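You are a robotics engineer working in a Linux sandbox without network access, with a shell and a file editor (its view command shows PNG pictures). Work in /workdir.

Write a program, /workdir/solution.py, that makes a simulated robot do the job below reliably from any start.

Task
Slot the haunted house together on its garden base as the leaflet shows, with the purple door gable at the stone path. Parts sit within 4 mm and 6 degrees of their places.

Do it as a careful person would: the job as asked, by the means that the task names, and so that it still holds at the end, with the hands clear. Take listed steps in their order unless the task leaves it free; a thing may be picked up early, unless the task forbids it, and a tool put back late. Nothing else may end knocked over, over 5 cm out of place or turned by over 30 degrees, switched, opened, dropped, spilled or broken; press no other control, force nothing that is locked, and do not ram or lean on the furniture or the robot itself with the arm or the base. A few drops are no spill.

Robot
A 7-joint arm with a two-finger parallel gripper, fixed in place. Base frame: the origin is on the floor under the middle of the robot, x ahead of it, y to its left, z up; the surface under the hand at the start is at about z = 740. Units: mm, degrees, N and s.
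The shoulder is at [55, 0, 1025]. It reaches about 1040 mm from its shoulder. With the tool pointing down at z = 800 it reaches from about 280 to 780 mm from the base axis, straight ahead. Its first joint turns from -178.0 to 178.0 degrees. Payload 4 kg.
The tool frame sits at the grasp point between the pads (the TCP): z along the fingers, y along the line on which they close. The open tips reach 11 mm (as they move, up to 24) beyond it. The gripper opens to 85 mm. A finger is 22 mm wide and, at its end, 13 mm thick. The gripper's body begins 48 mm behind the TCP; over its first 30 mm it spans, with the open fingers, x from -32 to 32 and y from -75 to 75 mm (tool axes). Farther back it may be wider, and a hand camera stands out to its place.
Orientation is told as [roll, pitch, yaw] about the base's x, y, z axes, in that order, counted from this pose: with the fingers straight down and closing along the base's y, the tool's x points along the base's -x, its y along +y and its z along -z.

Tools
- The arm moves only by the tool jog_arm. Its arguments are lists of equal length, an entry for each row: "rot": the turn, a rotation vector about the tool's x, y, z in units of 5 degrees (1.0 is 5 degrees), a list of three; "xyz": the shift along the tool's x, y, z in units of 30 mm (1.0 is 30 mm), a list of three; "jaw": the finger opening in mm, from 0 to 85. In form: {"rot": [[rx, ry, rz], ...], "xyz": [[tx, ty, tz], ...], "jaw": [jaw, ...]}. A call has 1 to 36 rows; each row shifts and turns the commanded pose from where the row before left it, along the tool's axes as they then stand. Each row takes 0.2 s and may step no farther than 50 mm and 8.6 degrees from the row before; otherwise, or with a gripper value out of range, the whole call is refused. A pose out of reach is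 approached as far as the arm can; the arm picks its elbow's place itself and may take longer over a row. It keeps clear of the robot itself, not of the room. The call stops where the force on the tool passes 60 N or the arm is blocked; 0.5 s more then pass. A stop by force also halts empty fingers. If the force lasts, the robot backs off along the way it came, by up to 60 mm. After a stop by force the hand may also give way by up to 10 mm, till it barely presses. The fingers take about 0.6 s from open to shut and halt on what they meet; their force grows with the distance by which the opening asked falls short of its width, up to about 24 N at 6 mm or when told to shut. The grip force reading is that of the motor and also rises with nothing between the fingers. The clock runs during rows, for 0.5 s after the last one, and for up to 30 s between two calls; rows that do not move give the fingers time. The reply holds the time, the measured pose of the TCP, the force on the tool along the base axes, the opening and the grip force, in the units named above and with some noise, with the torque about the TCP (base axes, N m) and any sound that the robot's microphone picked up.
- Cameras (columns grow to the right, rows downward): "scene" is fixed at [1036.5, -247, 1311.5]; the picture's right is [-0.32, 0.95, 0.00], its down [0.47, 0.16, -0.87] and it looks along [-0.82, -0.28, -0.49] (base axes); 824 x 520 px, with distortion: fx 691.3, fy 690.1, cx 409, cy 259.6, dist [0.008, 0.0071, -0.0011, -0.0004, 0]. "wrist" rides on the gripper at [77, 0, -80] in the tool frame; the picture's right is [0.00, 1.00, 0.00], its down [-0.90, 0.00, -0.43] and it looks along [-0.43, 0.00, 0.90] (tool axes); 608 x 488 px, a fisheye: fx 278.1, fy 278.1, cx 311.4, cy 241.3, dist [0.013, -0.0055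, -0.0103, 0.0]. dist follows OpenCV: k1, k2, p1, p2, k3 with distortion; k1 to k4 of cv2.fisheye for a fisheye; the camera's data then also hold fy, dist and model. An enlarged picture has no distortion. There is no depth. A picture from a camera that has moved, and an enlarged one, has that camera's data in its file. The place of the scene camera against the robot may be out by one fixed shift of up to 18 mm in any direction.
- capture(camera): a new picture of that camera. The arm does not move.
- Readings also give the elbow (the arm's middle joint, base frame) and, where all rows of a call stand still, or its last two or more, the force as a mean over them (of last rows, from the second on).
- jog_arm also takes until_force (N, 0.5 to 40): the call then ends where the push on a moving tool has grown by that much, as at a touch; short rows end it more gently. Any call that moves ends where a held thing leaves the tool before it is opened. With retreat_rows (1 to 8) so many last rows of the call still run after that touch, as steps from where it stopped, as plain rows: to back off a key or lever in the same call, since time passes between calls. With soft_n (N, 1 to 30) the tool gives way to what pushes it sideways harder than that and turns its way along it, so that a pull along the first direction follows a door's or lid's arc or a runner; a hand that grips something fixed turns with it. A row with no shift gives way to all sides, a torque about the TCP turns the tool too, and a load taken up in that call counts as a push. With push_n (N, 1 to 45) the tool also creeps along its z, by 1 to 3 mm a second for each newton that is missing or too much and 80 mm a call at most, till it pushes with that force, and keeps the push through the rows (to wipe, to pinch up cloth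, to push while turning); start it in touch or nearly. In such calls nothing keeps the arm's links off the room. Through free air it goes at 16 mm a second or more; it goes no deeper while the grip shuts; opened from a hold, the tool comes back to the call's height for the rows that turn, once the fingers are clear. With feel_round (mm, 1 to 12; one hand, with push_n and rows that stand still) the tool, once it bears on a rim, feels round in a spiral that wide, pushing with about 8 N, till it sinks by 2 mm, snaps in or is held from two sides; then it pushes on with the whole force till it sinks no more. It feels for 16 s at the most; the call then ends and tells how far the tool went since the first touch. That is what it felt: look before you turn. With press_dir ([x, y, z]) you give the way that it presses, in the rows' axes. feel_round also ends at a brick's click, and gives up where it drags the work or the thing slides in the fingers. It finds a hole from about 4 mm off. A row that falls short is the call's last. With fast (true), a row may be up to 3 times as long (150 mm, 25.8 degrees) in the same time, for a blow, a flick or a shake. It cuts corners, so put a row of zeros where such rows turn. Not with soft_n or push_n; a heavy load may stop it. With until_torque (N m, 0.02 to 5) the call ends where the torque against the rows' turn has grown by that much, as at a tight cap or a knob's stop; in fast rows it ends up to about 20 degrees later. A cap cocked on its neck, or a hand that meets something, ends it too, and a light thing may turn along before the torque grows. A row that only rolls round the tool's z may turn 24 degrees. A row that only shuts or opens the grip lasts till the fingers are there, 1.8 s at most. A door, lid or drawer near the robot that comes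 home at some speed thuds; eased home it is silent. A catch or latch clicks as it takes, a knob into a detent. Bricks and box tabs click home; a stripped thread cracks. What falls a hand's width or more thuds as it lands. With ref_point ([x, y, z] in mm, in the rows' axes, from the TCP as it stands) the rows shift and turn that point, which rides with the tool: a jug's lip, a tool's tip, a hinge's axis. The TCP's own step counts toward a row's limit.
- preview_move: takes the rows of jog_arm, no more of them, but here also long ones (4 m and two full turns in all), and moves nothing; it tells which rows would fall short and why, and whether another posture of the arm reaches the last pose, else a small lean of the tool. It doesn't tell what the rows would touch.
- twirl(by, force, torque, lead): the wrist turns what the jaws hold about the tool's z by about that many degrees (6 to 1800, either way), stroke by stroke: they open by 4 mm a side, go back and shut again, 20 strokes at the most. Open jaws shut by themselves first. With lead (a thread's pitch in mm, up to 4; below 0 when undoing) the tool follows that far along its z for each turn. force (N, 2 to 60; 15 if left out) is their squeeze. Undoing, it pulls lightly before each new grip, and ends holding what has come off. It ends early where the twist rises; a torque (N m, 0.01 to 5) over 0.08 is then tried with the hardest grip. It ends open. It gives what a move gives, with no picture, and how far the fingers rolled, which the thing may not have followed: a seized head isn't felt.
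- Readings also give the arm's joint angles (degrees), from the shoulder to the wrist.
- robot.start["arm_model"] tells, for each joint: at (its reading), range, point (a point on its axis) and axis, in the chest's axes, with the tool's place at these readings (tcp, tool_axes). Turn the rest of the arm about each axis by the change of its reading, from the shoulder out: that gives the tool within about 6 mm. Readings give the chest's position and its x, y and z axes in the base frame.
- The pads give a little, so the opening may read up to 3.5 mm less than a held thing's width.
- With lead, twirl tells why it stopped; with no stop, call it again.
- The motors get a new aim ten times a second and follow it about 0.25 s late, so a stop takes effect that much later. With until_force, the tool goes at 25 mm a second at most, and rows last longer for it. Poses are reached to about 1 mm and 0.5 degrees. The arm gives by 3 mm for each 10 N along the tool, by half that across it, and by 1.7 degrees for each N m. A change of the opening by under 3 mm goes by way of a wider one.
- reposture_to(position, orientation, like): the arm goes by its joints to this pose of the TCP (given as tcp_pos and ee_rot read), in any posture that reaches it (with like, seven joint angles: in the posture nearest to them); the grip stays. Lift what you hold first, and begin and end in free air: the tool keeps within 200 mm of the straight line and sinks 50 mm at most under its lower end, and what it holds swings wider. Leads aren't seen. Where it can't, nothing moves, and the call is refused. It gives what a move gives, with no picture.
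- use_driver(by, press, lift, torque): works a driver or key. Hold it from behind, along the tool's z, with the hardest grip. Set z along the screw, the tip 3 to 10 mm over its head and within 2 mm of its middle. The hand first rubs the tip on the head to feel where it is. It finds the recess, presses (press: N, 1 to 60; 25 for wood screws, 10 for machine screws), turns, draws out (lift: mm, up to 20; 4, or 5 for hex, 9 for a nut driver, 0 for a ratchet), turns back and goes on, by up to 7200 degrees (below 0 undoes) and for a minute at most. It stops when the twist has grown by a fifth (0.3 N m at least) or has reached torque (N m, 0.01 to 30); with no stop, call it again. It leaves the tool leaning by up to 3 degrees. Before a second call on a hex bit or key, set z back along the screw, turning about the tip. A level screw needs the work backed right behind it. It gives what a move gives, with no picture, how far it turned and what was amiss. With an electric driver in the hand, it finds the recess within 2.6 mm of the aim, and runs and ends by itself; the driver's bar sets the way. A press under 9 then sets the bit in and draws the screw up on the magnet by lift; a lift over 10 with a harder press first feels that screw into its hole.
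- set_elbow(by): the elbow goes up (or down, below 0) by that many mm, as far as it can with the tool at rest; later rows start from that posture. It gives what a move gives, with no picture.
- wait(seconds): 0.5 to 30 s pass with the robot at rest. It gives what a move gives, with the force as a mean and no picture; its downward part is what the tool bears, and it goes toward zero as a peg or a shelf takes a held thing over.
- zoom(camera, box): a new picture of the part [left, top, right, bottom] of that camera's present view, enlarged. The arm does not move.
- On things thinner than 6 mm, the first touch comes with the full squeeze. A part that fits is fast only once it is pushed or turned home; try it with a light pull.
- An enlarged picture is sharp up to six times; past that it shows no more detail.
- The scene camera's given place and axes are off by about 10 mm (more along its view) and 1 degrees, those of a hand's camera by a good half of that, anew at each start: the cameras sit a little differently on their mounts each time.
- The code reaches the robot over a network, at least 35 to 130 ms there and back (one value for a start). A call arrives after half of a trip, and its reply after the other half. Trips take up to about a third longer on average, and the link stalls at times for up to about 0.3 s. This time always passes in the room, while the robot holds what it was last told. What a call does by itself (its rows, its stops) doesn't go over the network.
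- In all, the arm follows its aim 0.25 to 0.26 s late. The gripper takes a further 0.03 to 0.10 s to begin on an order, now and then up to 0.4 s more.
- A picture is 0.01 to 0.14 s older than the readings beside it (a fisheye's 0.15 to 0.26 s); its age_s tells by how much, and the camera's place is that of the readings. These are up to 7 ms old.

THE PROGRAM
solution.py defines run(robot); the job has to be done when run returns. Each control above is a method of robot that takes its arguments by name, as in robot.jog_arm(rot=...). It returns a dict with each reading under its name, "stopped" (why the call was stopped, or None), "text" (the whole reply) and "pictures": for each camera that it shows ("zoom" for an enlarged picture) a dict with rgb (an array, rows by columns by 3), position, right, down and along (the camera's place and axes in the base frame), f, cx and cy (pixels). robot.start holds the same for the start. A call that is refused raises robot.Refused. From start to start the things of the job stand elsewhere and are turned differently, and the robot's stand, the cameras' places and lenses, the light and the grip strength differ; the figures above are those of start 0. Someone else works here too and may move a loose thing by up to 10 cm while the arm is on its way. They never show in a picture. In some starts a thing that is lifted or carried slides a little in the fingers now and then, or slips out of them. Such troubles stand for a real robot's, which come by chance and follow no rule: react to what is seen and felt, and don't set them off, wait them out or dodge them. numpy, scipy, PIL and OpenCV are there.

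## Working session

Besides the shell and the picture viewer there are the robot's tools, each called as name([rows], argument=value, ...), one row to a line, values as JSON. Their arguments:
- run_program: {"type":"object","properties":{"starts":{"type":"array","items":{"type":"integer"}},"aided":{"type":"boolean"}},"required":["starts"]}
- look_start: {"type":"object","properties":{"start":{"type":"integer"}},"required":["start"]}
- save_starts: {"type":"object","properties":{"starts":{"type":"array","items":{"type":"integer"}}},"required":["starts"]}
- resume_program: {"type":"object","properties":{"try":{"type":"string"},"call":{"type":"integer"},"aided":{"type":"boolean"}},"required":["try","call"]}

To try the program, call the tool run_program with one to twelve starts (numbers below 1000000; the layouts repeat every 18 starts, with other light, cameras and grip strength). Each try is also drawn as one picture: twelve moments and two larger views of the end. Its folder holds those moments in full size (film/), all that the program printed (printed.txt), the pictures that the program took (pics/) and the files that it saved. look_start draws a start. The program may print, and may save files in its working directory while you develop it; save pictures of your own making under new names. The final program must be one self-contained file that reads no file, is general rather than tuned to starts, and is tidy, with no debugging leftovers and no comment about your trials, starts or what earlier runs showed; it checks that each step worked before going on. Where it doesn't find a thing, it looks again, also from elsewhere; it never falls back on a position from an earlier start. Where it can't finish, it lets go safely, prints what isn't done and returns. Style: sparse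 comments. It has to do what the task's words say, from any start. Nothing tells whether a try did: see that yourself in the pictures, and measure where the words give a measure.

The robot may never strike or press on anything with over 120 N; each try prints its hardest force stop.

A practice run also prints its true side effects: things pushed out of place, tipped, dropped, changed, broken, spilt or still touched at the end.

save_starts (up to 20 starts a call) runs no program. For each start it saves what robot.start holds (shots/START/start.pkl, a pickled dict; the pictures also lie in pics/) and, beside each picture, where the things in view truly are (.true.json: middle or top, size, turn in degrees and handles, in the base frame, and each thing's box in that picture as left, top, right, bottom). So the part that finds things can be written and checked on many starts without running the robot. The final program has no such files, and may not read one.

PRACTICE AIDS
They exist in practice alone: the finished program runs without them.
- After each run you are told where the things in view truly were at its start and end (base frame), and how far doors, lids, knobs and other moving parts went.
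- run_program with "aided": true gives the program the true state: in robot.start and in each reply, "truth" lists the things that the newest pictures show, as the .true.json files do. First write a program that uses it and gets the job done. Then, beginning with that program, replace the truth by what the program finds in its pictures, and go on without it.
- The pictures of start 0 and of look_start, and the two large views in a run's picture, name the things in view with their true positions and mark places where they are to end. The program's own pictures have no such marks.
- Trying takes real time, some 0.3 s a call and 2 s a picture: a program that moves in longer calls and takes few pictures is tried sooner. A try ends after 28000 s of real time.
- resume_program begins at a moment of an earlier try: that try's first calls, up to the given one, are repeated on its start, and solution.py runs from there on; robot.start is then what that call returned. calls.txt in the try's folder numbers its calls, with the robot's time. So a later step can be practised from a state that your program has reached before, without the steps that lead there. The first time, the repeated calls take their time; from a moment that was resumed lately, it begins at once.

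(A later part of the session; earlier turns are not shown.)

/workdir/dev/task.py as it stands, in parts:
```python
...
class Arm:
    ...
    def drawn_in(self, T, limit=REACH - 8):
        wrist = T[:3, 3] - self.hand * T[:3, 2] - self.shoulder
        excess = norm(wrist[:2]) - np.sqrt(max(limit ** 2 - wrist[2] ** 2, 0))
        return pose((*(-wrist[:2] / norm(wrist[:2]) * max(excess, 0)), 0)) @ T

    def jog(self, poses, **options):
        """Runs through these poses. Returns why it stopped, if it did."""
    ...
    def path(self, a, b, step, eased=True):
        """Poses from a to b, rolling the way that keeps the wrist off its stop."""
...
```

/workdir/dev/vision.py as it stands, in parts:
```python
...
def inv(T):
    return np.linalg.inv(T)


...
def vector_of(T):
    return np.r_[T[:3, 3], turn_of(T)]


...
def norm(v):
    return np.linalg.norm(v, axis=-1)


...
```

```bash
cd /workdir && cat dev/vision.py
```

```text
"""Slots the haunted house together on its garden base."""
import cv2
import numpy as np
from scipy.ndimage import map_coordinates
from scipy.spatial.transform import Rotation


# ---------------------------------------------------------------- poses

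def pose(at=(0, 0, 0), turn=(0, 0, 0)):
    T = np.eye(4)
    T[:3, :3] = Rotation.from_rotvec(turn, degrees=True).as_matrix()
    T[:3, 3] = at
    return T


def flat(x, y, z, yaw=0):
    return pose((x, y, z), (0, 0, yaw))


def carry(T, points):
    return np.asarray(points, float) @ T[:3, :3].T + T[:3, 3]


def inv(T):
    return np.linalg.inv(T)


def turn_of(T):
    return Rotation.from_matrix(T[:3, :3]).as_rotvec(degrees=True)


def vector_of(T):
    return np.r_[T[:3, 3], turn_of(T)]


def bearing(v):
    return np.degrees(np.arctan2(v[1], v[0]))


def wrap(angle):
    return (angle + 180) % 360 - 180


def norm(v):
    return np.linalg.norm(v, axis=-1)


# ---------------------------------------------------------------- the kit

def tint(rgb):
    """Log colour as two chroma values and a brightness."""
    r, g, b = np.moveaxis(np.log(np.asarray(rgb, np.float32) + 10), -1, 0)
    return np.stack([r - g, b - g, (r + g + b) / 3], -1)


PALETTE = dict(green=(85, 125, 70), orange=(150, 66, 20), purple=(80, 46, 88), grey=(95, 80, 76),
               white=(150, 135, 115), bark=(55, 33, 20), rim=(82, 58, 44), slate=(55, 49, 56),
               cap=(72, 66, 70), brick=(115, 45, 30), wood=(190, 135, 88), pumpkin=(225, 100, 45), stone=(200, 188, 170))
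COLOUR = {name: i for i, name in enumerate(PALETTE)}
TINTS = tint(list(PALETTE.values()))
SPREAD = np.array([0.13, 0.18, 0.45], np.float32)
UPRIGHT = pose(turn=(90, 0, 0))


def mirrored(half):
    return np.array(half + [(-x, y) for x, y in half[::-1] if x], float)


def rounded(a, b, r):
    return np.array([((a - r) * sx + r * np.cos(t), (b - r) * sy + r * np.sin(t))
                     for k, (sx, sy) in enumerate([(1, 1), (-1, 1), (-1, -1), (1, -1)])
                     for t in np.radians(90 * k + np.arange(4) * 30)])


def oblong(x0, x1, y0, y1):
    return np.array([(x0, y0), (x1, y0), (x1, y1), (x0, y1)], float)


def within(outline, points):
    a, b = outline, np.roll(outline, -1, 0)
    x, y = points[:, :1], points[:, 1:2]
    rise = np.where(b[:, 1] == a[:, 1], 1e-9, b[:, 1] - a[:, 1])
    cut = ((a[:, 1] > y) != (b[:, 1] > y)) & (x < a[:, 0] + (y - a[:, 1]) * (b[:, 0] - a[:, 0]) / rise)
    return cut.sum(1) % 2 == 1


class Prism:
    """An anticlockwise outline drawn out from low to high along the z of its frame."""

    def __init__(self, outline, low, high, face=None, rim=None, frame=np.eye(4), holes=(), step=3.0):
        self.outline, self.low, self.high, self.frame = outline, low, high, frame
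        rows, up = [], np.array([0, 0, 1.0])
        for loop in [outline] + [hole[::-1] for hole in holes]:
            for a, b in zip(loop, np.roll(loop, -1, 0)):
                length = norm(b - a)
                along = np.r_[(b - a) / length, 0]
                out = np.cross(along, up)
                n = int(round(length / step)) if length > 2 else 0
                for k in range(n):
                    for z, sign in ((low, -1), (high, 1)):
                        p = np.r_[a + (b - a) * (k + 0.5) / n, z]
                        if face:
                            rows.append([*p, *along, *-out, *up * sign, COLOUR[face], 8])
                        if rim:
                            rows.append([*p, *along, *-up * sign, *out, COLOUR[rim], high - low])
                n = max(3, int((high - low) / step)) if rim else 0
                for k in range(n):
                    for end, sign in ((a, 1), (b, -1)):
                        p = np.r_[end, low + (high - low) * (k + 1) / (n + 1)]
                        rows.append([*p, *up, *along * sign, *out, COLOUR[rim], length])
        # A row: point, tangent, way into its surface, that surface's normal, colour and breadth.
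        self.edges = placed(frame, np.array(rows, float).reshape(-1, 14))

    def hides(self, T, points, eye):
        back = inv(T @ self.frame)
        p = carry(back, points)
        ray = carry(back, eye) - p
        rise = np.where(abs(ray[:, 2]) < 1e-6, 1e-6, ray[:, 2])
        t = np.sort(np.c_[self.low - p[:, 2], self.high - p[:, 2]] / rise[:, None], 1).clip(0, 1)
        some = np.flatnonzero(t[:, 1] > t[:, 0])
        start = p[some, :2] + t[some, :1] * ray[some, :2]
        span = ((t[some, 1:] - t[some, :1]) * ray[some, :2])[:, None]
        side = np.roll(self.outline, -1, 0) - self.outline
        gap = self.outline - start[:, None]
        det = span[..., 0] * side[:, 1] - span[..., 1] * side[:, 0] + 1e-12
        u = (gap[..., 0] * side[:, 1] - gap[..., 1] * side[:, 0]) / det
        v = (gap[..., 0] * span[..., 1] - gap[..., 1] * span[..., 0]) / det
        hidden = np.zeros(len(p), bool)
        hidden[some] = ((u > 0) & (u < 1) & (v > 0) & (v < 1)).any(1) | within(self.outline, start)
        return hidden

    def holds(self, T, points, margin):
        p = carry(inv(T @ self.frame), points)
        near = (p[:, 2] > self.low - margin) & (p[:, 2] < self.high + margin)
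        outline = self.outline.astype(np.float32)
        return any(cv2.pointPolygonTest(outline, (x, y), True) > -margin for x, y in p[near, :2])


def placed(T, edges):
    moved = edges.copy()
    moved[:, :12] = (edges[:, :12].reshape(-1, 4, 3) @ T[:3, :3].T).reshape(-1, 12)
    moved[:, :3] += T[:3, 3]
    return moved


def plate(half, colour):
    return [Prism(mirrored(half), -2, 2, colour, 'rim', UPRIGHT, step=2.5)]


def tab(w):
    return [(w - 2.2, -11.5), (w, -9.3), (w, 0)]


GABLE = tab(20) + [(55, 0), (55, 62), (46.8, 70.9), (44.3, 66.6), (44.3, 35.2), (39.7, 35.2), (39.7, 75.3),
                   (37.6, 81), (0, 122)]
SIDE = [(33.1, 0), (35.6, 6), (35.6, 35.5), (40.4, 35.5), (40.4, 6), (42.9, 0), (51, 0), (51, 70)]
GHOST = tab(11) + [(17, 0), (15.7, 21.4), (22, 27.7), (23, 32.8), (20, 33.8), (15.2, 31.4), (14.3, 43.6),
                   (12.8, 47.8), (10.1, 51.4), (5.4, 54.4), (0, 55.4)]
TREE = tab(11) + [(13.8, 0), (13.7, 2), (6.9, 13.9), (6.5, 36.3), (19.9, 47.7), (25.8, 64.1), (23.7, 65.5),
                  (16.9, 51.8), (6.4, 44.7), (6.2, 60.2), (17.9, 77), (16.7, 81), (6.1, 68.8), (6, 75.8), (0, 92)]
ROOF = [(0, 66.1), (60.6, 0), (62.8, 2.1), (0, 70.5), (-62.8, 2.1), (-60.6, 0)]
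SLOTS = {'window gable': (-28, 56, 20), 'door gable': (-28, -20, 20), 'ghost': (60, -48, 11), 'tree': (68, 30, 11)}
THICK = 16.0

SHAPES = {
    'base': [Prism(rounded(100, 75, 10), -THICK, 0, 'green',
                   holes=[oblong(x - w - 1.5, x + w + 1.5, y - 3.4, y + 3.4) for x, y, w in SLOTS.values()])],
    'rack': [Prism(rounded(61, 95, 6), -THICK, 0, 'wood', step=4)],
    'window gable': plate(GABLE, 'grey'),
    'door gable': plate(GABLE, 'purple'),
    'side': plate(SIDE, 'orange'),
    'ghost': plate(GHOST, 'white'),
    'tree': plate(TREE, 'bark'),
    'roof': [Prism(np.array(ROOF), -52, 52, None, 'slate', UPRIGHT),
             Prism(oblong(-9, 9, -9, 9), 61, 94.8, None, 'brick'),
             Prism(oblong(-10, 10, -10, 10), 94.8, 97.3, 'cap')],
}


class Thing:
    """A body whose pose is kept relative to whatever it stands in."""

    def __init__(self, kind, local, parent=None):
        self.kind, self.local, self.parent = kind, local, parent
        self.prisms = SHAPES[kind]

    @property
    def T(self):
        return self.parent.T @ self.local if self.parent else self.local

    def put(self, T, parent):
        self.local, self.parent = (inv(parent.T) @ T if parent else T), parent


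def hand_shape(tool, opening):
    """The fingers and the palm, as far as they block the wrist camera's view."""
    gap, tip = opening / 2, 25 - 13 * (opening / 85) ** 2
    blocks = [Prism(oblong(-34, 34, -75, 75), -120, -46)]
    for near, far, x, z in ((0.2, 9, 12.5, tip), (5, 19, 15, tip - 3), (4, 42, 21, tip - 24)):
        blocks += [Prism(oblong(-x, x, gap + near, gap + far), -50, z),
                   Prism(oblong(-x, x, -gap - far, -gap - near), -50, z)]
    return [(block, tool) for block in blocks]


# ---------------------------------------------------------------- seeing

class Camera:
    def __init__(self):
        self.mount = np.eye(4)
        self.cast = np.zeros(3, np.float32)


class View:
    def __init__(self, picture, camera, blockers=()):
        self.picture, self.camera, self.blockers = picture, camera, list(blockers)
        self.rgb = picture['rgb'].astype(np.float32)
        self.size = np.array(self.rgb.shape[1::-1])
        self.given = np.eye(4)
        axes = np.stack([picture['right'], picture['down'], picture['along']], 1)
        self.given[:3, :3] = Rotation.from_matrix(axes).as_matrix()
        self.given[:3, 3] = picture['position']

    @property
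    def T(self):
        return self.given @ self.camera.mount

    def project(self, points, T=None):
        pic = self.picture
        q = carry(inv(self.T if T is None else T), points)
        xy = q[..., :2] / np.maximum(q[..., 2:], 1e-3)
        r2 = (xy ** 2).sum(-1, keepdims=True) + 1e-12
        if pic.get('model') == 'fisheye':
            a = np.arctan(np.sqrt(r2))
            xy = xy * a * (1 + sum(k * a ** (2 * i + 2) for i, k in enumerate(pic['dist']))) / np.sqrt(r2)
            xy = np.where(a > 1.1, 99, xy)
        elif 'dist' in pic:
            k1, k2 = pic['dist'][:2]
            xy = xy * (1 + k1 * np.minimum(r2, 1) + k2 * np.minimum(r2, 1) ** 2)
        return xy * (pic['f'], pic.get('fy', pic['f'])) + (pic['cx'], pic['cy'])

    def shows(self, uv, border=1):
        return ((uv > border) & (uv < self.size - 1 - border)).all(-1)

    def sample(self, uv, blur=0):
        rgb = cv2.GaussianBlur(self.rgb, (0, 0), blur) if blur else self.rgb
        return np.stack([map_coordinates(rgb[..., c], [uv[..., 1], uv[..., 0]], order=1, mode='nearest')
                         for c in range(3)], -1)

    def unlike(self, rgb, colour):
        return (((tint(rgb) - self.camera.cast - TINTS[colour]) / SPREAD) ** 2).sum(-1)

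    def clear(self, points, world):
        """Which points nothing hides."""
        free = np.ones(len(points), bool)
        for prism, T in self.blockers + [(p, thing.T) for thing in world for p in thing.prisms]:
            free[free] = ~prism.hides(T, points[free], self.T[:3, 3])
        return free

    def outline(self, things, world):
        """The edge samples of these things that ought to show."""
        e = np.vstack([placed(thing.T, prism.edges) for thing in things for prism in thing.prisms])
        sight = self.T[:3, 3] - e[:, :3]
        e = e[((sight * e[:, 9:12]).sum(1) > 0.03 * norm(sight)) & self.shows(self.project(e[:, :3]), 6)]
        at, across = self.across(e)
        breadth = -((self.project(e[:, :3] + e[:, 6:9] * e[:, 13:]) - at) * across).sum(1)
        e = e[breadth > 4]
        return e[self.clear(e[:, :3] + 0.05 * e[:, 9:12] + 0.3 * e[:, 6:9], world)]

    def across(self, edges):
        """Where edge samples fall in the picture, and the way out of their surfaces."""
        at = self.project(edges[:, :3])
        along = self.project(edges[:, :3] + 0.5 * edges[:, 3:6]) - at
        out = np.c_[along[:, 1], -along[:, 0]] / (norm(along)[:, None] + 1e-9)
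        inward = self.project(edges[:, :3] + 0.5 * edges[:, 6:9]) - at
        return at, out * -np.sign((out * inward).sum(1))[:, None]

    def match(self, edges, reach):
        """For each sample, where within reach (mm) its surface's colour ends."""
        at, out = self.across(edges)
        scale = self.picture['f'] / norm(edges[:, :3] - self.T[:3, 3])
        span = np.maximum(reach * scale, 1.5)
        step = max(0.75, np.median(span) / 14)
        n = int(span.max() / step) + 5
        s = np.arange(-n, n + 1) * step
        rgb = self.sample(at[:, None] + s[None, :, None] * out[:, None], max(0.7, 0.6 * step))
        slope = norm(rgb[:, 2:] - rgb[:, :-2])
        level = norm(rgb[:, 2:] + rgb[:, :-2]) / 2 + 25
        unlike = self.unlike(rgb, edges[:, 12].astype(int)[:, None])
        inner, outer = unlike[:, :-6], unlike[:, 6:]
        before, here, after = slope[:, 1:-3], slope[:, 2:-2], slope[:, 3:-1]
        contrast = here / level[:, 2:-2]
        s = s[3:-3]
        score = (contrast / (contrast + 0.15) * np.exp(-inner / 8) * np.where(outer > inner + 1, 1, 0.5)
                 * np.exp(-0.4 * (s / span[:, None]) ** 2))
        score *= (here >= before) & (here > after) & (contrast > 0.04) & (abs(s) <= span[:, None])
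        rows, k = np.arange(len(edges)), score.argmax(1)
        a, b, c = before[rows, k], here[rows, k], after[rows, k]
        found = s[k] + step * np.clip((a - c) / (2 * (a - 2 * b + c) - 1e-6), -0.5, 0.5)
        return at + found[:, None] * out, out, scale, score[rows, k] > 0.1


def fit(views, thing, world, slack, reaches, with_mount=False, alone=False):
    """Fits a thing's pose, and its parts with it, to the edges in these views.

    slack is how far each of the pose's six numbers is trusted. Returns the share of
    the edges that were found where the fit puts them, and the pose's uncertainty.
    """
    group = [t for t in world if t is thing or (t.parent is thing and not alone)]
    camera, first, first_mount = views[0].camera, thing.T, views[0].camera.mount
    slack = np.r_[slack, [8, 8, 8, 1.5, 1.5, 1.5] if with_mount else np.zeros(6)]
    free = np.flatnonzero(slack)
    x, doubt, share = np.zeros(12), np.zeros(12), 0.0
    for reach in reaches:
        sights, total = [], 0
        for view in views:
            edges = view.outline(group, world)
            if len(edges):
                spot, out, scale, ok = view.match(edges, reach)
                sights.append((view, carry(inv(thing.T), edges[ok, :3]), spot[ok], out[ok], scale[ok]))
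                total += len(edges)
        if sum(len(s[1]) for s in sights) < 12:
            share = 0.0
            break
        scale = np.concatenate([s[4] for s in sights])

        def misses(x):
            T, mount = first @ pose(x[:3], x[3:6]), first_mount @ pose(x[6:9], x[9:])
            return np.concatenate([((v.project(carry(T, p), v.given @ mount if with_mount else None) - spot)
                                    * out).sum(1) for v, p, spot, out, _ in sights])

        for soft in (0.6, 0.3, 0.2, 0.15):
            miss = misses(x)
            J = np.stack([(misses(x + 0.01 * np.eye(12)[k]) - miss) / 0.01 for k in free], 1)
            width = np.maximum(soft * reach * scale, 0.5)
            w = 1 / (1 + (miss / width) ** 2) ** 2
            H = J.T @ (J * w[:, None]) + np.diag(slack[free] ** -2.0)
            x[free] -= np.linalg.solve(H, J.T @ (w * miss) + x[free] / slack[free] ** 2)
        doubt[free] = np.sqrt(np.diag(np.linalg.inv(H)))
        thing.put(first @ pose(x[:3], x[3:6]), thing.parent)
        camera.mount = first_mount @ pose(x[6:9], x[9:])
        share = (abs(misses(x)) < np.maximum(0.45 * scale, 1.0)).sum() / total
    return share, doubt[:6]


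def patches(kind):
    """Rows of point and colour by which a thing is known from afar; colour -1 - c means anything but c."""
    def grid(outline, step):
        low, high = outline.min(0), outline.max(0)
        xs, ys = (np.linspace(a + 4, b - 4, int((b - a) / step) + 1) for a, b in zip(low, high))
        points = np.array([(x, y) for x in xs for y in ys])
        return points[within(outline, points)]

    def ring(a, b, z, colour):
        return [(*p, z, -1 - COLOUR[colour]) for t in np.linspace(-0.9, 0.9, 6)
                for p in ((a, t * b), (-a, t * b), (t * a, b), (t * a, -b))]

    if kind == 'base':
        rows = [(x, y, 0, COLOUR['green']) for x, y in grid(oblong(-97, 97, -72, 72), 24) if x > -10 or y > -15]
        rows += [(x, y, 0, COLOUR['pumpkin']) for x in (-80, -72, -64) for y in (-46, -53)]
        rows += [(x, y, 0, COLOUR['stone']) for x in (-32, -24) for y in (-28, -48, -68)]
        rows += ring(109, 84, 0, 'green')
    elif kind == 'rack':
        rows = [(x, y, 0, COLOUR['wood']) for x, y in grid(oblong(-59, 59, -93, 93), 26)] + ring(71, 105, 0, 'wood')
    elif kind == 'roof':
        rows = [(x, y, 70.7 - 1.09 * abs(x), COLOUR['slate']) for x, y in grid(oblong(-61, 61, -50, 50), 17)]
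        rows += [(0, 0, z, COLOUR['brick']) for z in (76, 82)]
        rows += [(x, y, max(2, 70.7 - 1.09 * abs(x)), c) for x, y, _, c in ring(71, 60, 0, 'slate')]
    else:
        prism = SHAPES[kind][0]
        step = 18 if np.ptp(prism.outline[:, 0]) > 60 else 11
        rows = [(x, 0, z, prism.edges[0, 12]) for x, z in grid(prism.outline, step) if z > 12]
    return np.array(rows, float)


def search(views, rows, centre, z, radius, cell=4.0, yaws=range(0, 360, 6)):
    """The level pose near centre at which these patches best match the pictures, and its score."""
    pad, n = int(150 / cell), int(radius / cell)
    line = np.arange(-n - pad, n + pad + 1) * cell
    ground = np.stack(np.meshgrid(line + centre[0], line + centre[1], indexing='ij'), -1)
    keys = [(int(c), 8 * round(h / 8)) for h, c in rows[:, 2:]]
    spots, likeness, maps = {}, {}, {}
    for colour, h in set(keys):
        plain = max(colour, -1 - colour)
        if h not in spots:
            points = np.dstack([ground, np.full(ground.shape[:2], z + h)])
            spots[h] = [v.project(points).astype(np.float32) for v in views]
        if plain not in likeness:
            likeness[plain] = [cv2.GaussianBlur(np.exp(-v.unlike(v.rgb, plain) / 4), (0, 0), 1.2) for v in views]
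        total = sum(cv2.remap(like, uv, None, cv2.INTER_LINEAR) for like, uv in zip(likeness[plain], spots[h]))
        seen = sum(v.shows(uv) for v, uv in zip(views, spots[h]))
        maps[colour, h] = (total / np.maximum(seen, 1) * (1 if colour >= 0 else -1)).astype(np.float32)
    best = (-np.inf, None)
    for yaw in yaws:
        score = np.zeros((2 * n + 1, 2 * n + 1), np.float32)
        for key, (i, j, _) in zip(keys, np.rint(carry(flat(0, 0, 0, yaw), rows[:, :3]) / cell).astype(int) + pad):
            score += maps[key][i:i + 2 * n + 1, j:j + 2 * n + 1]
        i, j = np.unravel_index(score.argmax(), score.shape)
        if score[i, j] > best[0]:
            best = (score[i, j], flat(*ground[i + pad, j + pad], z, yaw))
    return best[1], best[0] / (rows[:, 3] >= 0).sum()
```

```bash
cd /workdir && cat dev/task.py; cat dev/tail.py; cat dev/mk.sh; cat dev/dbg.py; cat dev/lib.py; ls runs
```

```text
# ---------------------------------------------------------------- moving

DOWN = pose(turn=(180, 0, 0))
REACH = 728.0


class Trouble(Exception):
    pass


def raised(T, height):
    return pose((0, 0, height)) @ T


def corners(thing):
    return np.vstack([carry(p.frame, np.c_[p.outline, np.full(len(p.outline), z)])
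                      for p in thing.prisms for z in (p.low, p.high)])


class Arm:
    def __init__(self, robot):
        self.robot, self.now = robot, robot.start
        self.offset = np.zeros(3)
        self.jaw = min(85.0, self.now['opening'])
        self.aim = self.T
        model = self.now['arm_model']
        self.shoulder = np.array([*model['point'][0][:2], 0]) + self.now['chest position']
        self.hand = norm(np.subtract(model['tcp'], model['point'][5]))
        self.lens = inv(self.T) @ View(self.now['pictures']['wrist'], None).given

    @property
    def T(self):
        """The measured pose of the tool, in the frame in which the wrist camera's place is given."""
        T = pose(self.now['tcp_pos'] + self.offset)
        T[:3, :3] = Rotation.from_euler('xyz', self.now['ee_rot'], degrees=True).as_matrix() @ np.diag([-1, 1, -1])
        return T

    def align(self, tools, lenses):
        """Separates the camera's place on the hand from the offset between the two readings."""
        A = np.vstack([np.c_[T[:3, :3], np.eye(3)] for T in tools] + [np.c_[np.zeros((3, 3)), 0.1 * np.eye(3)]])
        b = np.concatenate([L[:3, 3] - T[:3, 3] for T, L in zip(tools, lenses)] + [np.zeros(3)])
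        x = np.linalg.lstsq(A, b, rcond=None)[0]
        self.lens[:3, 3] = x[:3]
        self.offset = self.offset + x[3:]
        self.aim = pose(x[3:]) @ self.aim

    def stretch(self, T):
        return norm(T[:3, 3] - self.hand * T[:3, 2] - self.shoulder)

    def twist(self, T):
        """How far the wrist is rolled from having the camera on the far side."""
        return wrap(bearing(T[:, 1]) + 90 - bearing(T[:3, 3] - self.shoulder))

    def drawn_in(self, T, limit=REACH - 8):
        wrist = T[:3, 3] - self.hand * T[:3, 2] - self.shoulder
        excess = norm(wrist[:2]) - np.sqrt(max(limit ** 2 - wrist[2] ** 2, 0))
        return pose((*(-wrist[:2] / norm(wrist[:2]) * max(excess, 0)), 0)) @ T

    def jog(self, poses, **options):
        """Runs through these poses. Returns why it stopped, if it did."""
        for k in range(0, len(poses), 36):
            chain = [self.aim] + poses[k:k + 36]
            steps = [inv(a) @ b for a, b in zip(chain, chain[1:])]
            self.now = self.robot.jog_arm(rot=[(turn_of(s) / 5).tolist() for s in steps],
                                          xyz=[(s[:3, 3] / 30).tolist() for s in steps],
                                          jaw=[float(self.jaw)] * len(steps), **options)
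            if self.now['stopped']:
                self.aim = self.T
                return self.now['stopped']
            self.aim = chain[-1]
        return None

    def path(self, a, b, step, eased=True):
        """Poses from a to b, rolling the way that keeps the wrist off its stop."""
        swing = self.twist(b) - self.twist(a) + wrap(bearing(b[:3, 3] - self.shoulder) - bearing(a[:3, 3] - self.shoulder))
        rest = turn_of(inv(a) @ flat(0, 0, 0, -swing) @ b)
        n = max(norm(b[:3, 3] - a[:3, 3]) / step, (abs(swing) + norm(rest)) / 8)
        n = int(np.ceil(n * 1.25 + 2 if eased else n + 1e-6))
        speed = np.minimum(1, np.minimum(np.arange(n) + 0.3, np.arange(n)[::-1] + 0.1) / 1.7) if eased else np.ones(n)
        poses = []
        for t in np.cumsum(speed) / speed.sum():
            T = flat(0, 0, 0, t * swing) @ a @ pose(turn=t * rest)
            T[:3, 3] = a[:3, 3] + t * (b[:3, 3] - a[:3, 3])
            poses.append(T)
        return poses

    def move(self, T, step=30):
        stop = self.jog(self.path(self.aim, T, step))
        if stop:
            raise Trouble('the arm was stopped: ' + stop)

    def travel(self, T, height):
        """Up to this height, across and down to T."""
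        a, b = (raised(P, max(0, height - P[2, 3])) for P in (self.aim, T))
        legs = self.path(self.aim, a, 30) * (a[2, 3] > self.aim[2, 3] + 1) + self.path(a, b, 42)
        legs += self.path(b, T, 30) * (b[2, 3] > T[2, 3] + 1)
        stop = self.jog([self.drawn_in(P, max(REACH - 8, min(self.stretch(self.aim), REACH), self.stretch(T))) for P in legs])
        if stop:
            raise Trouble('the arm was stopped: ' + stop)

    def creep(self, T, force, step):
        """Goes straight to T unless something is touched first. Returns whether it was."""
        return self.jog(self.path(self.aim, T, step, eased=False), until_force=force) is not None

    def settle(self, T, point=(0, 0, 0), within=0.6, tries=8):
        """Brings a point that rides with the tool to where T puts it."""
        for attempt in range(tries):
            askew = inv(T) @ self.T
            askew[:3, 3] = 0
            goal = T if norm(turn_of(askew)) > 0.6 else T @ pose(point - carry(askew, point))
            miss = carry(self.T, point) - carry(T, point)
            if norm(turn_of(askew)) < 0.6 and norm(miss[:2]) < within * (1 + attempt / 8) and abs(miss[2]) < 1.5:
                return
            if attempt:
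                slip = inv(self.aim) @ self.T
                self.aim = self.aim @ pose(0.5 * slip[:3, 3], turn_of(slip) * (abs(turn_of(slip)) > 0.33))
            self.jog(self.path(self.aim, goal, 5, eased=False) + [goal @ pose((0, 0, 0.02))])

    def grip(self, opening):
        self.jaw = opening
        self.jog([self.aim])
        return self.now['opening']


# ---------------------------------------------------------------- the job

LEVEL = [15, 15, 0, 0, 0, 10]
COARSE = [10, 6, 3, 1.5, 1]
RACKS = [[('window gable', 75, 0), ('tree', 0, 0), ('side', -75, -12)],
         [('door gable', 75, 0), ('side', 0, -12), ('ghost', -75, 0)]]
HOUSE = flat(-28, 18, 0)
SEATS = {**{kind: [flat(x, y, 0)] for kind, (x, y, _) in SLOTS.items()},
         'roof': [HOUSE @ flat(0, 0, 55.9, yaw) for yaw in (0, 180)],
         'side': [HOUSE @ flat(x, 0, 0, yaw) for x in (-42, 42) for yaw in (90, -90)]}
STEPS = ['window gable', 'door gable', 'side', 'side', 'roof', 'ghost', 'tree']
# Height of the grasp point on a part, and the lift after which it is free of its place.
HOLD_AT = {'window gable': 100, 'door gable': 100, 'side': 62, 'roof': 94, 'ghost': 45, 'tree': 62}
FREE_AT = {'window gable': 11.5, 'door gable': 11.5, 'side': 80, 'roof': 8, 'ghost': 11.5, 'tree': 11.5}
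HAND = np.array([(x, y, z) for x in (-20, 0, 20) for y in (-25, 25) for z in (-25, 0)]
                + [(x, y, z) for x in (-32, -16, 0, 16, 32) for y in (-66, -33, 0, 33, 66) for z in (-48, -80)]
                + [(x, y, z) for x in (50, 75, 100) for y in (-25, 0, 25) for z in (-65, -100)], float)


class Job:
    def __init__(self, robot):
        self.robot, self.arm = robot, Arm(robot)
        self.wrist, self.scene = Camera(), Camera()
        self.world, self.done = [], []
        self.base = self.held = None

    # -- looking

    def picture(self, points=None):
        """A wrist picture: the whole view, or enlarged round these points."""
        blockers = hand_shape(self.arm.T, self.arm.now['opening'])
        if points is None:
            return View(self.robot.capture(camera='wrist')['pictures']['wrist'], self.wrist, blockers)
        whole = View(self.robot.start['pictures']['wrist'], self.wrist)
        uv = whole.project(points, self.arm.T @ self.arm.lens @ self.wrist.mount)
        low, high = np.clip([uv.min(0), uv.max(0)], whole.size / 2 - 190, whole.size / 2 + 190)
        half = max((high - low).max() / 2 + 8, 50)
        middle = np.clip((low + high) / 2, half, whole.size - half)
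        box = [int(v) for v in (*(middle - half), *(middle + half))]
        return View(self.robot.zoom(camera='wrist', box=box)['pictures']['zoom'], self.wrist, blockers)

    def extent(self, thing, margin=0):
        points = np.vstack([carry(t.T, corners(t)) for t in self.world if thing in (t, t.parent)])
        return np.vstack([points + d for d in margin * np.array([(1, 0, 0), (-1, 0, 0), (0, 1, 0), (0, -1, 0)])])

    def signature(self, thing):
        rows = [patches(thing.kind)]
        for part in self.world:
            if part.parent is thing:
                rows.append(patches(part.kind))
                rows[-1][:, :3] = carry(part.local, rows[-1][:, :3])
        return np.vstack(rows)

    def find(self, thing, views, centre, radius):
        """Searches the views for a thing that stands on the table."""
        before = thing.T
        T, score = search(views, self.signature(thing), centre, before[2, 3], radius)
        thing.put(T, None)
        share, _ = fit(views, thing, self.world, LEVEL, COARSE)
        print(f'find {thing.kind} {score:.2f} {share:.2f}', vector_of(thing.T).round(1))  #DEBUG
        if score < 0.25 or share < 0.4:
            thing.put(before, None)
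            return False
        return True

    def overlook(self, centre, out, aside, twist, lean=0, height=205):
        """Takes the hand to a viewpoint, given along and across the line from the shoulder to centre."""
        ray = flat(*centre[:3], bearing(centre[:3] - self.arm.shoulder))
        T = self.arm.drawn_in(ray @ flat(out, aside, height, twist) @ DOWN @ pose(turn=(0, lean, 0)), REACH - 30)
        self.arm.travel(T, T[2, 3] - 10)
        self.arm.jog([self.arm.aim])

    def find_base(self):
        start = self.robot.start
        top = 740 + THICK
        view = View(start['pictures']['scene'], self.scene)
        T, score = search([view], patches('base'), self.arm.shoulder, top, 850, 8, range(0, 360, 10))
        self.base = Thing('base', T)
        self.world.append(self.base)
        return T

    def survey(self):
        arm, base = self.arm, None
        centre = self.find_base()[:3, 3]
        base = self.base
        stations = [(-110, 110, 100, 0), (-40, 0, 0, 22), (-110, -110, -100, 0)]
        if arm.twist(arm.T) < 0:
            stations.reverse()
        wide, close, tools = [], [], []
        for station in stations:
            self.overlook(centre, *station)
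            wide.append(self.picture())
            if not close:
                base.put(search(wide, patches('base'), centre, centre[2], 200)[0], None)
            close.append(self.picture(self.extent(base, 20)))
            tools.append(arm.T)
        arm.align(tools, [v.given for v in close])
        base.put(search(wide, patches('base'), centre, centre[2], 200)[0], None)
        lawn = carry(base.T, [row[:3] for row in patches('base') if row[3] == COLOUR['green']])
        self.wrist.cast = np.median([tint(v.sample(v.project(lawn))) for v in close], (0, 1)) - TINTS[COLOUR['green']]
        share, doubt = fit(close, base, self.world, [20, 20, 15, 0, 0, 10], [16, 12, 8, 4, 2, 1, 1], with_mount=True)
        print('calib', round(share, 2), doubt.round(2), vector_of(base.T).round(2), vector_of(self.wrist.mount).round(2), arm.offset.round(2), self.wrist.cast.round(2))  #DEBUG
        top = base.T[2, 3]
        for load in RACKS:
            rack = Thing('rack', flat(0, 0, top))
            self.world += [rack] + [Thing(kind, flat(0, y, z), rack) for kind, y, z in load]
            self.find(rack, wide, base.T[:2, 3], 450)
        roof = Thing('roof', flat(0, 0, top - THICK))
        self.world.append(roof)
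        self.find(roof, wide, base.T[:2, 3], 450)

    def relocate(self, thing):
        """Measures a thing on the table from where the hand is. Returns the picture used."""
        before = thing.T
        view = self.picture(self.extent(thing, 10))
        share, doubt = fit([view], thing, self.world, LEVEL, [6, 3, 1.5, 1])
        print(f'  relocate {thing.kind} {share:.2f}', doubt.round(2), vector_of(inv(before) @ thing.T).round(2))  #DEBUG
        if share > 0.5:
            return view
        thing.put(before, None)
        if not self.find(thing, [self.picture()], before[:2, 3], 140):
            raise Trouble(f'the {thing.kind} is not in view')
        view = self.picture(self.extent(thing, 10))
        fit([view], thing, self.world, LEVEL, [3, 1.5, 1])
        return view

    # -- planning

    def clearance(self, T, skip):
        points = carry(T, HAND)
        return not any(p.holds(t.T, points, 5) for t in self.world if t is not skip for p in t.prisms)

    def open_seats(self, kind):
        taken = [part.local[:3, 3] for part in self.done if part.kind == kind]
        return [seat for seat in SEATS[kind] if all(norm(seat[:3, 3] - p) > 20 for p in taken)]

    def plan(self, kind):
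        """The cheapest part, grasp and seat: within reach at both ends and clear of the rest."""
        arm, options = self.arm, []
        for part in self.world:
            if part.kind != kind or part in self.done:
                continue
            for seat in self.open_seats(kind):
                for yaw in (0, 90, 180, 270) if kind == 'roof' else (0, 180):
                    for lean in range(-32, 33, 4):
                        grasp = flat(0, 0, HOLD_AT[kind], yaw) @ DOWN @ pose(turn=(0, lean, 0))
                        take, give = part.T @ grasp, self.base.T @ seat @ grasp
                        stretch = np.array([arm.stretch(raised(take, 20)), arm.stretch(raised(give, FREE_AT[kind] + 10))])
                        twist = np.abs([arm.twist(take), arm.twist(give)])
                        cost = (abs(lean) * (3 if kind == 'roof' else 1) + 0.05 * twist.sum()
                                + 1.5 * np.maximum(stretch - REACH + 25, 0).sum() + 50 * np.maximum(stretch - REACH, 0).sum()
                                + 2 * np.maximum(twist - 140, 0).sum() + 100 * np.maximum(twist - 172, 0).sum()
                                + 25 * (yaw % 180 == 90))
                        options.append((cost, part, grasp, seat, take, give))
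        for cost, part, grasp, seat, take, give in sorted(options, key=lambda o: o[0]):
            if self.clearance(take, part) and self.clearance(give, part):
                print(f'plan {kind} cost {cost:.0f} grasp', vector_of(grasp @ inv(DOWN)).round(), 'stretch', round(arm.stretch(take)), round(arm.stretch(give)), 'twist', round(arm.twist(take)), round(arm.twist(give)))  #DEBUG
                return part, grasp, seat
        raise Trouble(f'no way to handle the {kind}')

    def ceiling(self, goal):
        """The tool height that clears everything on the way to goal."""
        a, b = self.arm.T[:2, 3], goal[:2, 3]
        way = a + np.linspace(0, 1, 20)[:, None] * (b - a)
        top = self.base.T[2, 3] + 60
        for thing in self.world:
            if thing is not self.held:
                points = carry(thing.T, corners(thing))
                if norm(points[:, None, :2] - way).min() < 140:
                    top = max(top, points[:, 2].max())
        hang = 30 if self.held is None else self.arm.T[2, 3] - carry(self.held.T, corners(self.held))[:, 2].min()
        return top + hang + 14

    def travel(self, goal):
        self.arm.travel(goal, self.ceiling(goal))

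    # -- handling

    def pick(self, kind):
        arm = self.arm
        width = 20 if kind == 'roof' else 4
        for _ in range(4):
            part, grasp, seat = self.plan(kind)
            stand, expected = part.parent or part, part.T
            arm.jaw = width + 28
            above = corners(part)[:, 2].max() - HOLD_AT[kind] + 36
            self.travel(arm.drawn_in(raised(part.T @ grasp, above), REACH))
            arm.jog([arm.aim])
            view = self.relocate(stand)
            if part is not stand:
                share, doubt = fit([view], part, self.world, [0.3, 0.5, 0, 1, 0, 0.5], [2, 1, 1])
                print(f'  part {share:.2f}', doubt.round(2), vector_of(part.local).round(2))  #DEBUG
            if norm(part.T[:3, 3] - expected[:3, 3]) < 6 and norm(turn_of(inv(expected) @ part.T)) < 5:
                break
        goal = part.T @ grasp
        if arm.creep(goal, 6, 5):
            arm.move(raised(arm.aim, 40))
            raise Trouble(f'something is in the way over the {kind}')
        arm.settle(goal, within=0.8, tries=5)
        opening = arm.grip(0)
        print('  grip', opening, arm.now['gripper_force'], vector_of(inv(goal) @ arm.T).round(2))  #DEBUG
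        if abs(opening - width) > 0.25 * width + 0.5:
            arm.grip(width + 28)
            arm.move(raised(arm.aim, 50))
            raise Trouble(f'the grip missed the {kind}')
        stand = part.parent
        self.held = part
        part.put(part.T, arm)
        part.put(arm.T @ self.between_pads(part.local), arm)
        self.measure_hold()
        arm.creep(raised(arm.aim, 17), 8, 4)
        return part, seat

    def between_pads(self, hold):
        """The nearest pose in the hand that the flat pads allow."""
        k = np.argmax(abs(hold[1, :2]))
        square = np.cross(hold[:3, k] * np.sign(hold[1, k]), (0, 1, 0))
        centre = carry(hold, (0, 0, HOLD_AT[self.held.kind]))
        return pose(centre * (1, 0, 1), np.degrees(square)) @ pose(-centre) @ hold

    def measure_hold(self):
        part = self.held
        before = part.local
        points = corners(part)
        view = self.picture(carry(part.T, points[carry(part.local, points)[:, 0] > 5]))
        slack = [3, 3, 3, 3, 3, 3] if part.kind == 'roof' else [3, 0.3, 3, 0.3, 3, 0.3]
        share, doubt = fit([view], part, self.world, slack, [3, 1.5, 0.7, 0.5, 0.5])
        print(f'  hold {share:.2f}', doubt.round(2), vector_of(inv(before) @ part.local).round(2))  #DEBUG
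        return share

    def insert(self, part, seat):
        arm, base, kind = self.arm, self.base, part.kind
        free = FREE_AT[kind]

        def seated():
            return base.T @ seat @ inv(part.local)

        self.travel(raised(seated(), free + 12))
        for attempt in range(6):
            arm.jog([arm.aim])
            if arm.now['opening'] < 2:
                raise Trouble(f'the {kind} slipped out of the fingers')
            self.relocate(base)
            self.measure_hold()
            hook(self, 'hover')  #DEBUG
            goal = seated()
            if norm(goal[:2, 3] - arm.T[:2, 3]) > 10:
                self.travel(raised(goal, free + 12))
                continue
            tip = carry(part.local, (0, 0, corners(part)[:, 2].min()))
            arm.move(raised(goal, free + 3))
            arm.settle(raised(goal, free + 3), tip)
            print('  entry', (inv(base.T @ seat) @ part.T @ [0, 0, -11.5, 1]).round(2), turn_of(inv(base.T @ seat) @ part.T).round(2))  #DEBUG
            if free > 30:
                arm.creep(raised(arm.aim, 12 - free), 4, 3)
            touched = arm.creep(raised(arm.aim, goal[2, 3] - arm.aim[2, 3] - 3), 4, 1.5)
            error = vector_of(inv(base.T @ seat) @ part.T)
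            print('  down', touched, error.round(2), arm.now['contact_force'], arm.now['stopped'])  #DEBUG
            if error[2] < 1.5:
                return
            arm.move(raised(goal, free + 12), 8)
        raise Trouble(f'the {kind} would not go in')

    def release(self, part):
        arm = self.arm
        part.put(part.T, self.base)
        self.held = None
        arm.grip(arm.now['opening'] + 20)
        arm.move(arm.drawn_in(raised(arm.aim, corners(part)[:, 2].max() - HOLD_AT[part.kind] + 40), REACH), 15)

    def check(self, part, seat):
        self.arm.jog([self.arm.aim])
        part.local = seat
        view = self.relocate(self.base)
        share, doubt = fit([view], part, self.world, [1, 1, 1, 2, 1, 1], [3, 1.5, 1, 1])
        print(f'  check {share:.2f}', doubt.round(2), vector_of(inv(seat) @ part.local).round(2))  #DEBUG
        self.done.append(part)

    def build(self):
        self.survey()
        for kind in STEPS:
            part, seat = self.pick(kind)
            self.insert(part, seat)
            self.release(part)
            self.check(part, seat)
        self.overlook(self.base.T[:3, 3], -150, 0, 0, height=260)


def run(robot):
    job = Job(robot)
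    try:
        job.build()
    except Trouble as trouble:
        print('Not done:', trouble)


# ======== debugging only
import pickle, time, traceback
np.set_printoptions(suppress=True, linewidth=200)
_LOG = []
_SEEN = {}


class _Spy:
    def __init__(self, robot):
        self._r, self.start, self.Refused, self.n, self.last = robot, robot.start, robot.Refused, 0, robot.start

    def __getattr__(self, name):
        def call(**kw):
            r = getattr(self._r, name)(**kw)
            self.n += 1
            if 'tcp_pos' in r:
                self.last = r
            for line in r['text'].split('\n'):
                if any(w in line for w in ('sound', 'heard', 'micro', 'thud', 'click', 'short', 'left the')):
                    print('    !!', self.n, line[:250])
            _LOG.append(dict(n=self.n, name=name, kw=kw, last={k: v for k, v in self.last.items() if k not in ('pictures', 'text', 'truth')}, text=r['text'],
                             truth=r.get('truth'), pic={c: {k: v for k, v in p.items() if k != 'rgb'} for c, p in r['pictures'].items()}))
            return r
        return call


def hook(job, what):
    pass


_print = print
_spy = None


def print(*a):
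    _print(f'[{_spy.n if _spy else 0} {_spy.last["t"] if _spy else 0:.0f}s]', *a)


_run = run


def run(robot):
    global _spy
    _spy = _Spy(robot)
    t = time.time()
    try:
        _run(_spy)
    except Exception:
        _print(traceback.format_exc())
    finally:
        pickle.dump(_LOG, open('log.pkl', 'wb'))
        _print('real', round(time.time() - t), 'cpu', round(time.process_time()))
#!/bin/bash
cd /workdir
if [ "$1" = final ]; then cat dev/vision.py dev/task.py | grep -v '#DEBUG' > solution.py; else cat dev/vision.py dev/task.py dev/tail.py > solution.py; fi
python3 -m py_compile solution.py
import numpy as np, cv2
def overlay(v,things,world,reach=1.0,zoom=1):
    im=cv2.resize(np.ascontiguousarray(v.picture['rgb'][...,::-1]),None,fx=zoom,fy=zoom)
    e=v.outline(things,world)
    if len(e):
        at,_=v.across(e); spot,out,scale,ok=v.match(e,reach)
        for a,s,k,sc in zip(at,spot,ok,scale):
            good=k and np.linalg.norm(a-s)<max(1,.45*sc)
            P=lambda q:tuple(int(x) for x in np.rint((q+.5)*zoom-.5))
            cv2.circle(im,P(a),1,(0,255,0) if good else (0,255,255) if k else (0,0,255),-1)
            if k and not good: cv2.line(im,P(a),P(s),(0,255,255))
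    return im
import numpy as np, cv2, pickle
from scipy.spatial.transform import Rotation as Rot
from scipy.optimize import least_squares
from scipy.ndimage import map_coordinates, gaussian_filter1d
R0=np.diag([-1.,1,-1])
def Rz(a): return Rot.from_euler('z',a,degrees=True).as_matrix()
def Ry(a): return Rot.from_euler('y',a,degrees=True).as_matrix()
def Rx(a): return Rot.from_euler('x',a,degrees=True).as_matrix()
def rv(v): return Rot.from_rotvec(np.radians(v)).as_matrix()
def pose(r): return np.array(r['tcp_pos'],float), Rot.from_euler('xyz',r['ee_rot'],degrees=True).as_matrix()@R0
def cam(p,he=np.zeros(6)):
    R=np.stack([p['right'],p['down'],p['along']],1); u,_,v=np.linalg.svd(R); R=u@v
    return p['position']+R@he[:3], R@rv(he[3:6])
def proj(p,X,he=np.zeros(6)):
    c,R=cam(p,he); q=(X-c)@R
    k=1+(he[6] if len(he)>6 else 0)
    o=he[7:9] if len(he)>7 else 0
    return q[...,:2]/q[...,2:]*p['f']*k+[p['cx'],p['cy']]+o
def rectify(p,he,o,ex,ey,x0,x1,y0,y1,s):
    xs=np.arange(x0,x1+1e-6,1/s); ys=np.arange(y1,y0-1e-6,-1/s)
    X=o+xs[None,:,None]*ex+ys[:,None,None]*ey
    uv=proj(p,X,he).astype(np.float32)
    return cv2.remap(np.ascontiguousarray(p['rgb'][...,::-1]),uv[...,0],uv[...,1],cv2.INTER_CUBIC)
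def grid(im,x0,x1,y0,y1,s,step=10):
    im=im.copy()
    for x in np.arange(np.ceil(x0/step)*step,x1,step):
        u=int(round((x-x0)*s)); im[::4,u]=(255,255,0); cv2.putText(im,str(int(x)),(u+2,12),0,.4,(0,0,255),1)
    for y in np.arange(np.ceil(y0/step)*step,y1,step):
        v=min(int(round((y1-y)*s)),len(im)-1); im[v,::4]=(255,255,0); cv2.putText(im,str(int(y)),(2,v-2),0,.4,(0,0,255),1)
    return im
002_start1
003_start1
004_start7
005_start7
006_start7
007_start7
```

```bash
cd /workdir && python3 - <<'E'
import re
s=open('dev/task.py').read()
old=s[s.index("        legs = self.path(self.aim, a, 30)"):s.index("        stop = self.jog([self.drawn_in(P, max")]
new='''        stops = [self.aim, a, b, T]
        legs = [P for k, step in enumerate((30, 42, 30)) if norm(vector_of(inv(stops[k]) @ stops[k + 1])) > 0.5
                for P in self.path(stops[k], stops[k + 1], step)]
'''
s=s.replace(old,new)
open('dev/task.py','w').write(s)
E
dev/mk.sh
```

```text
(no output)
```

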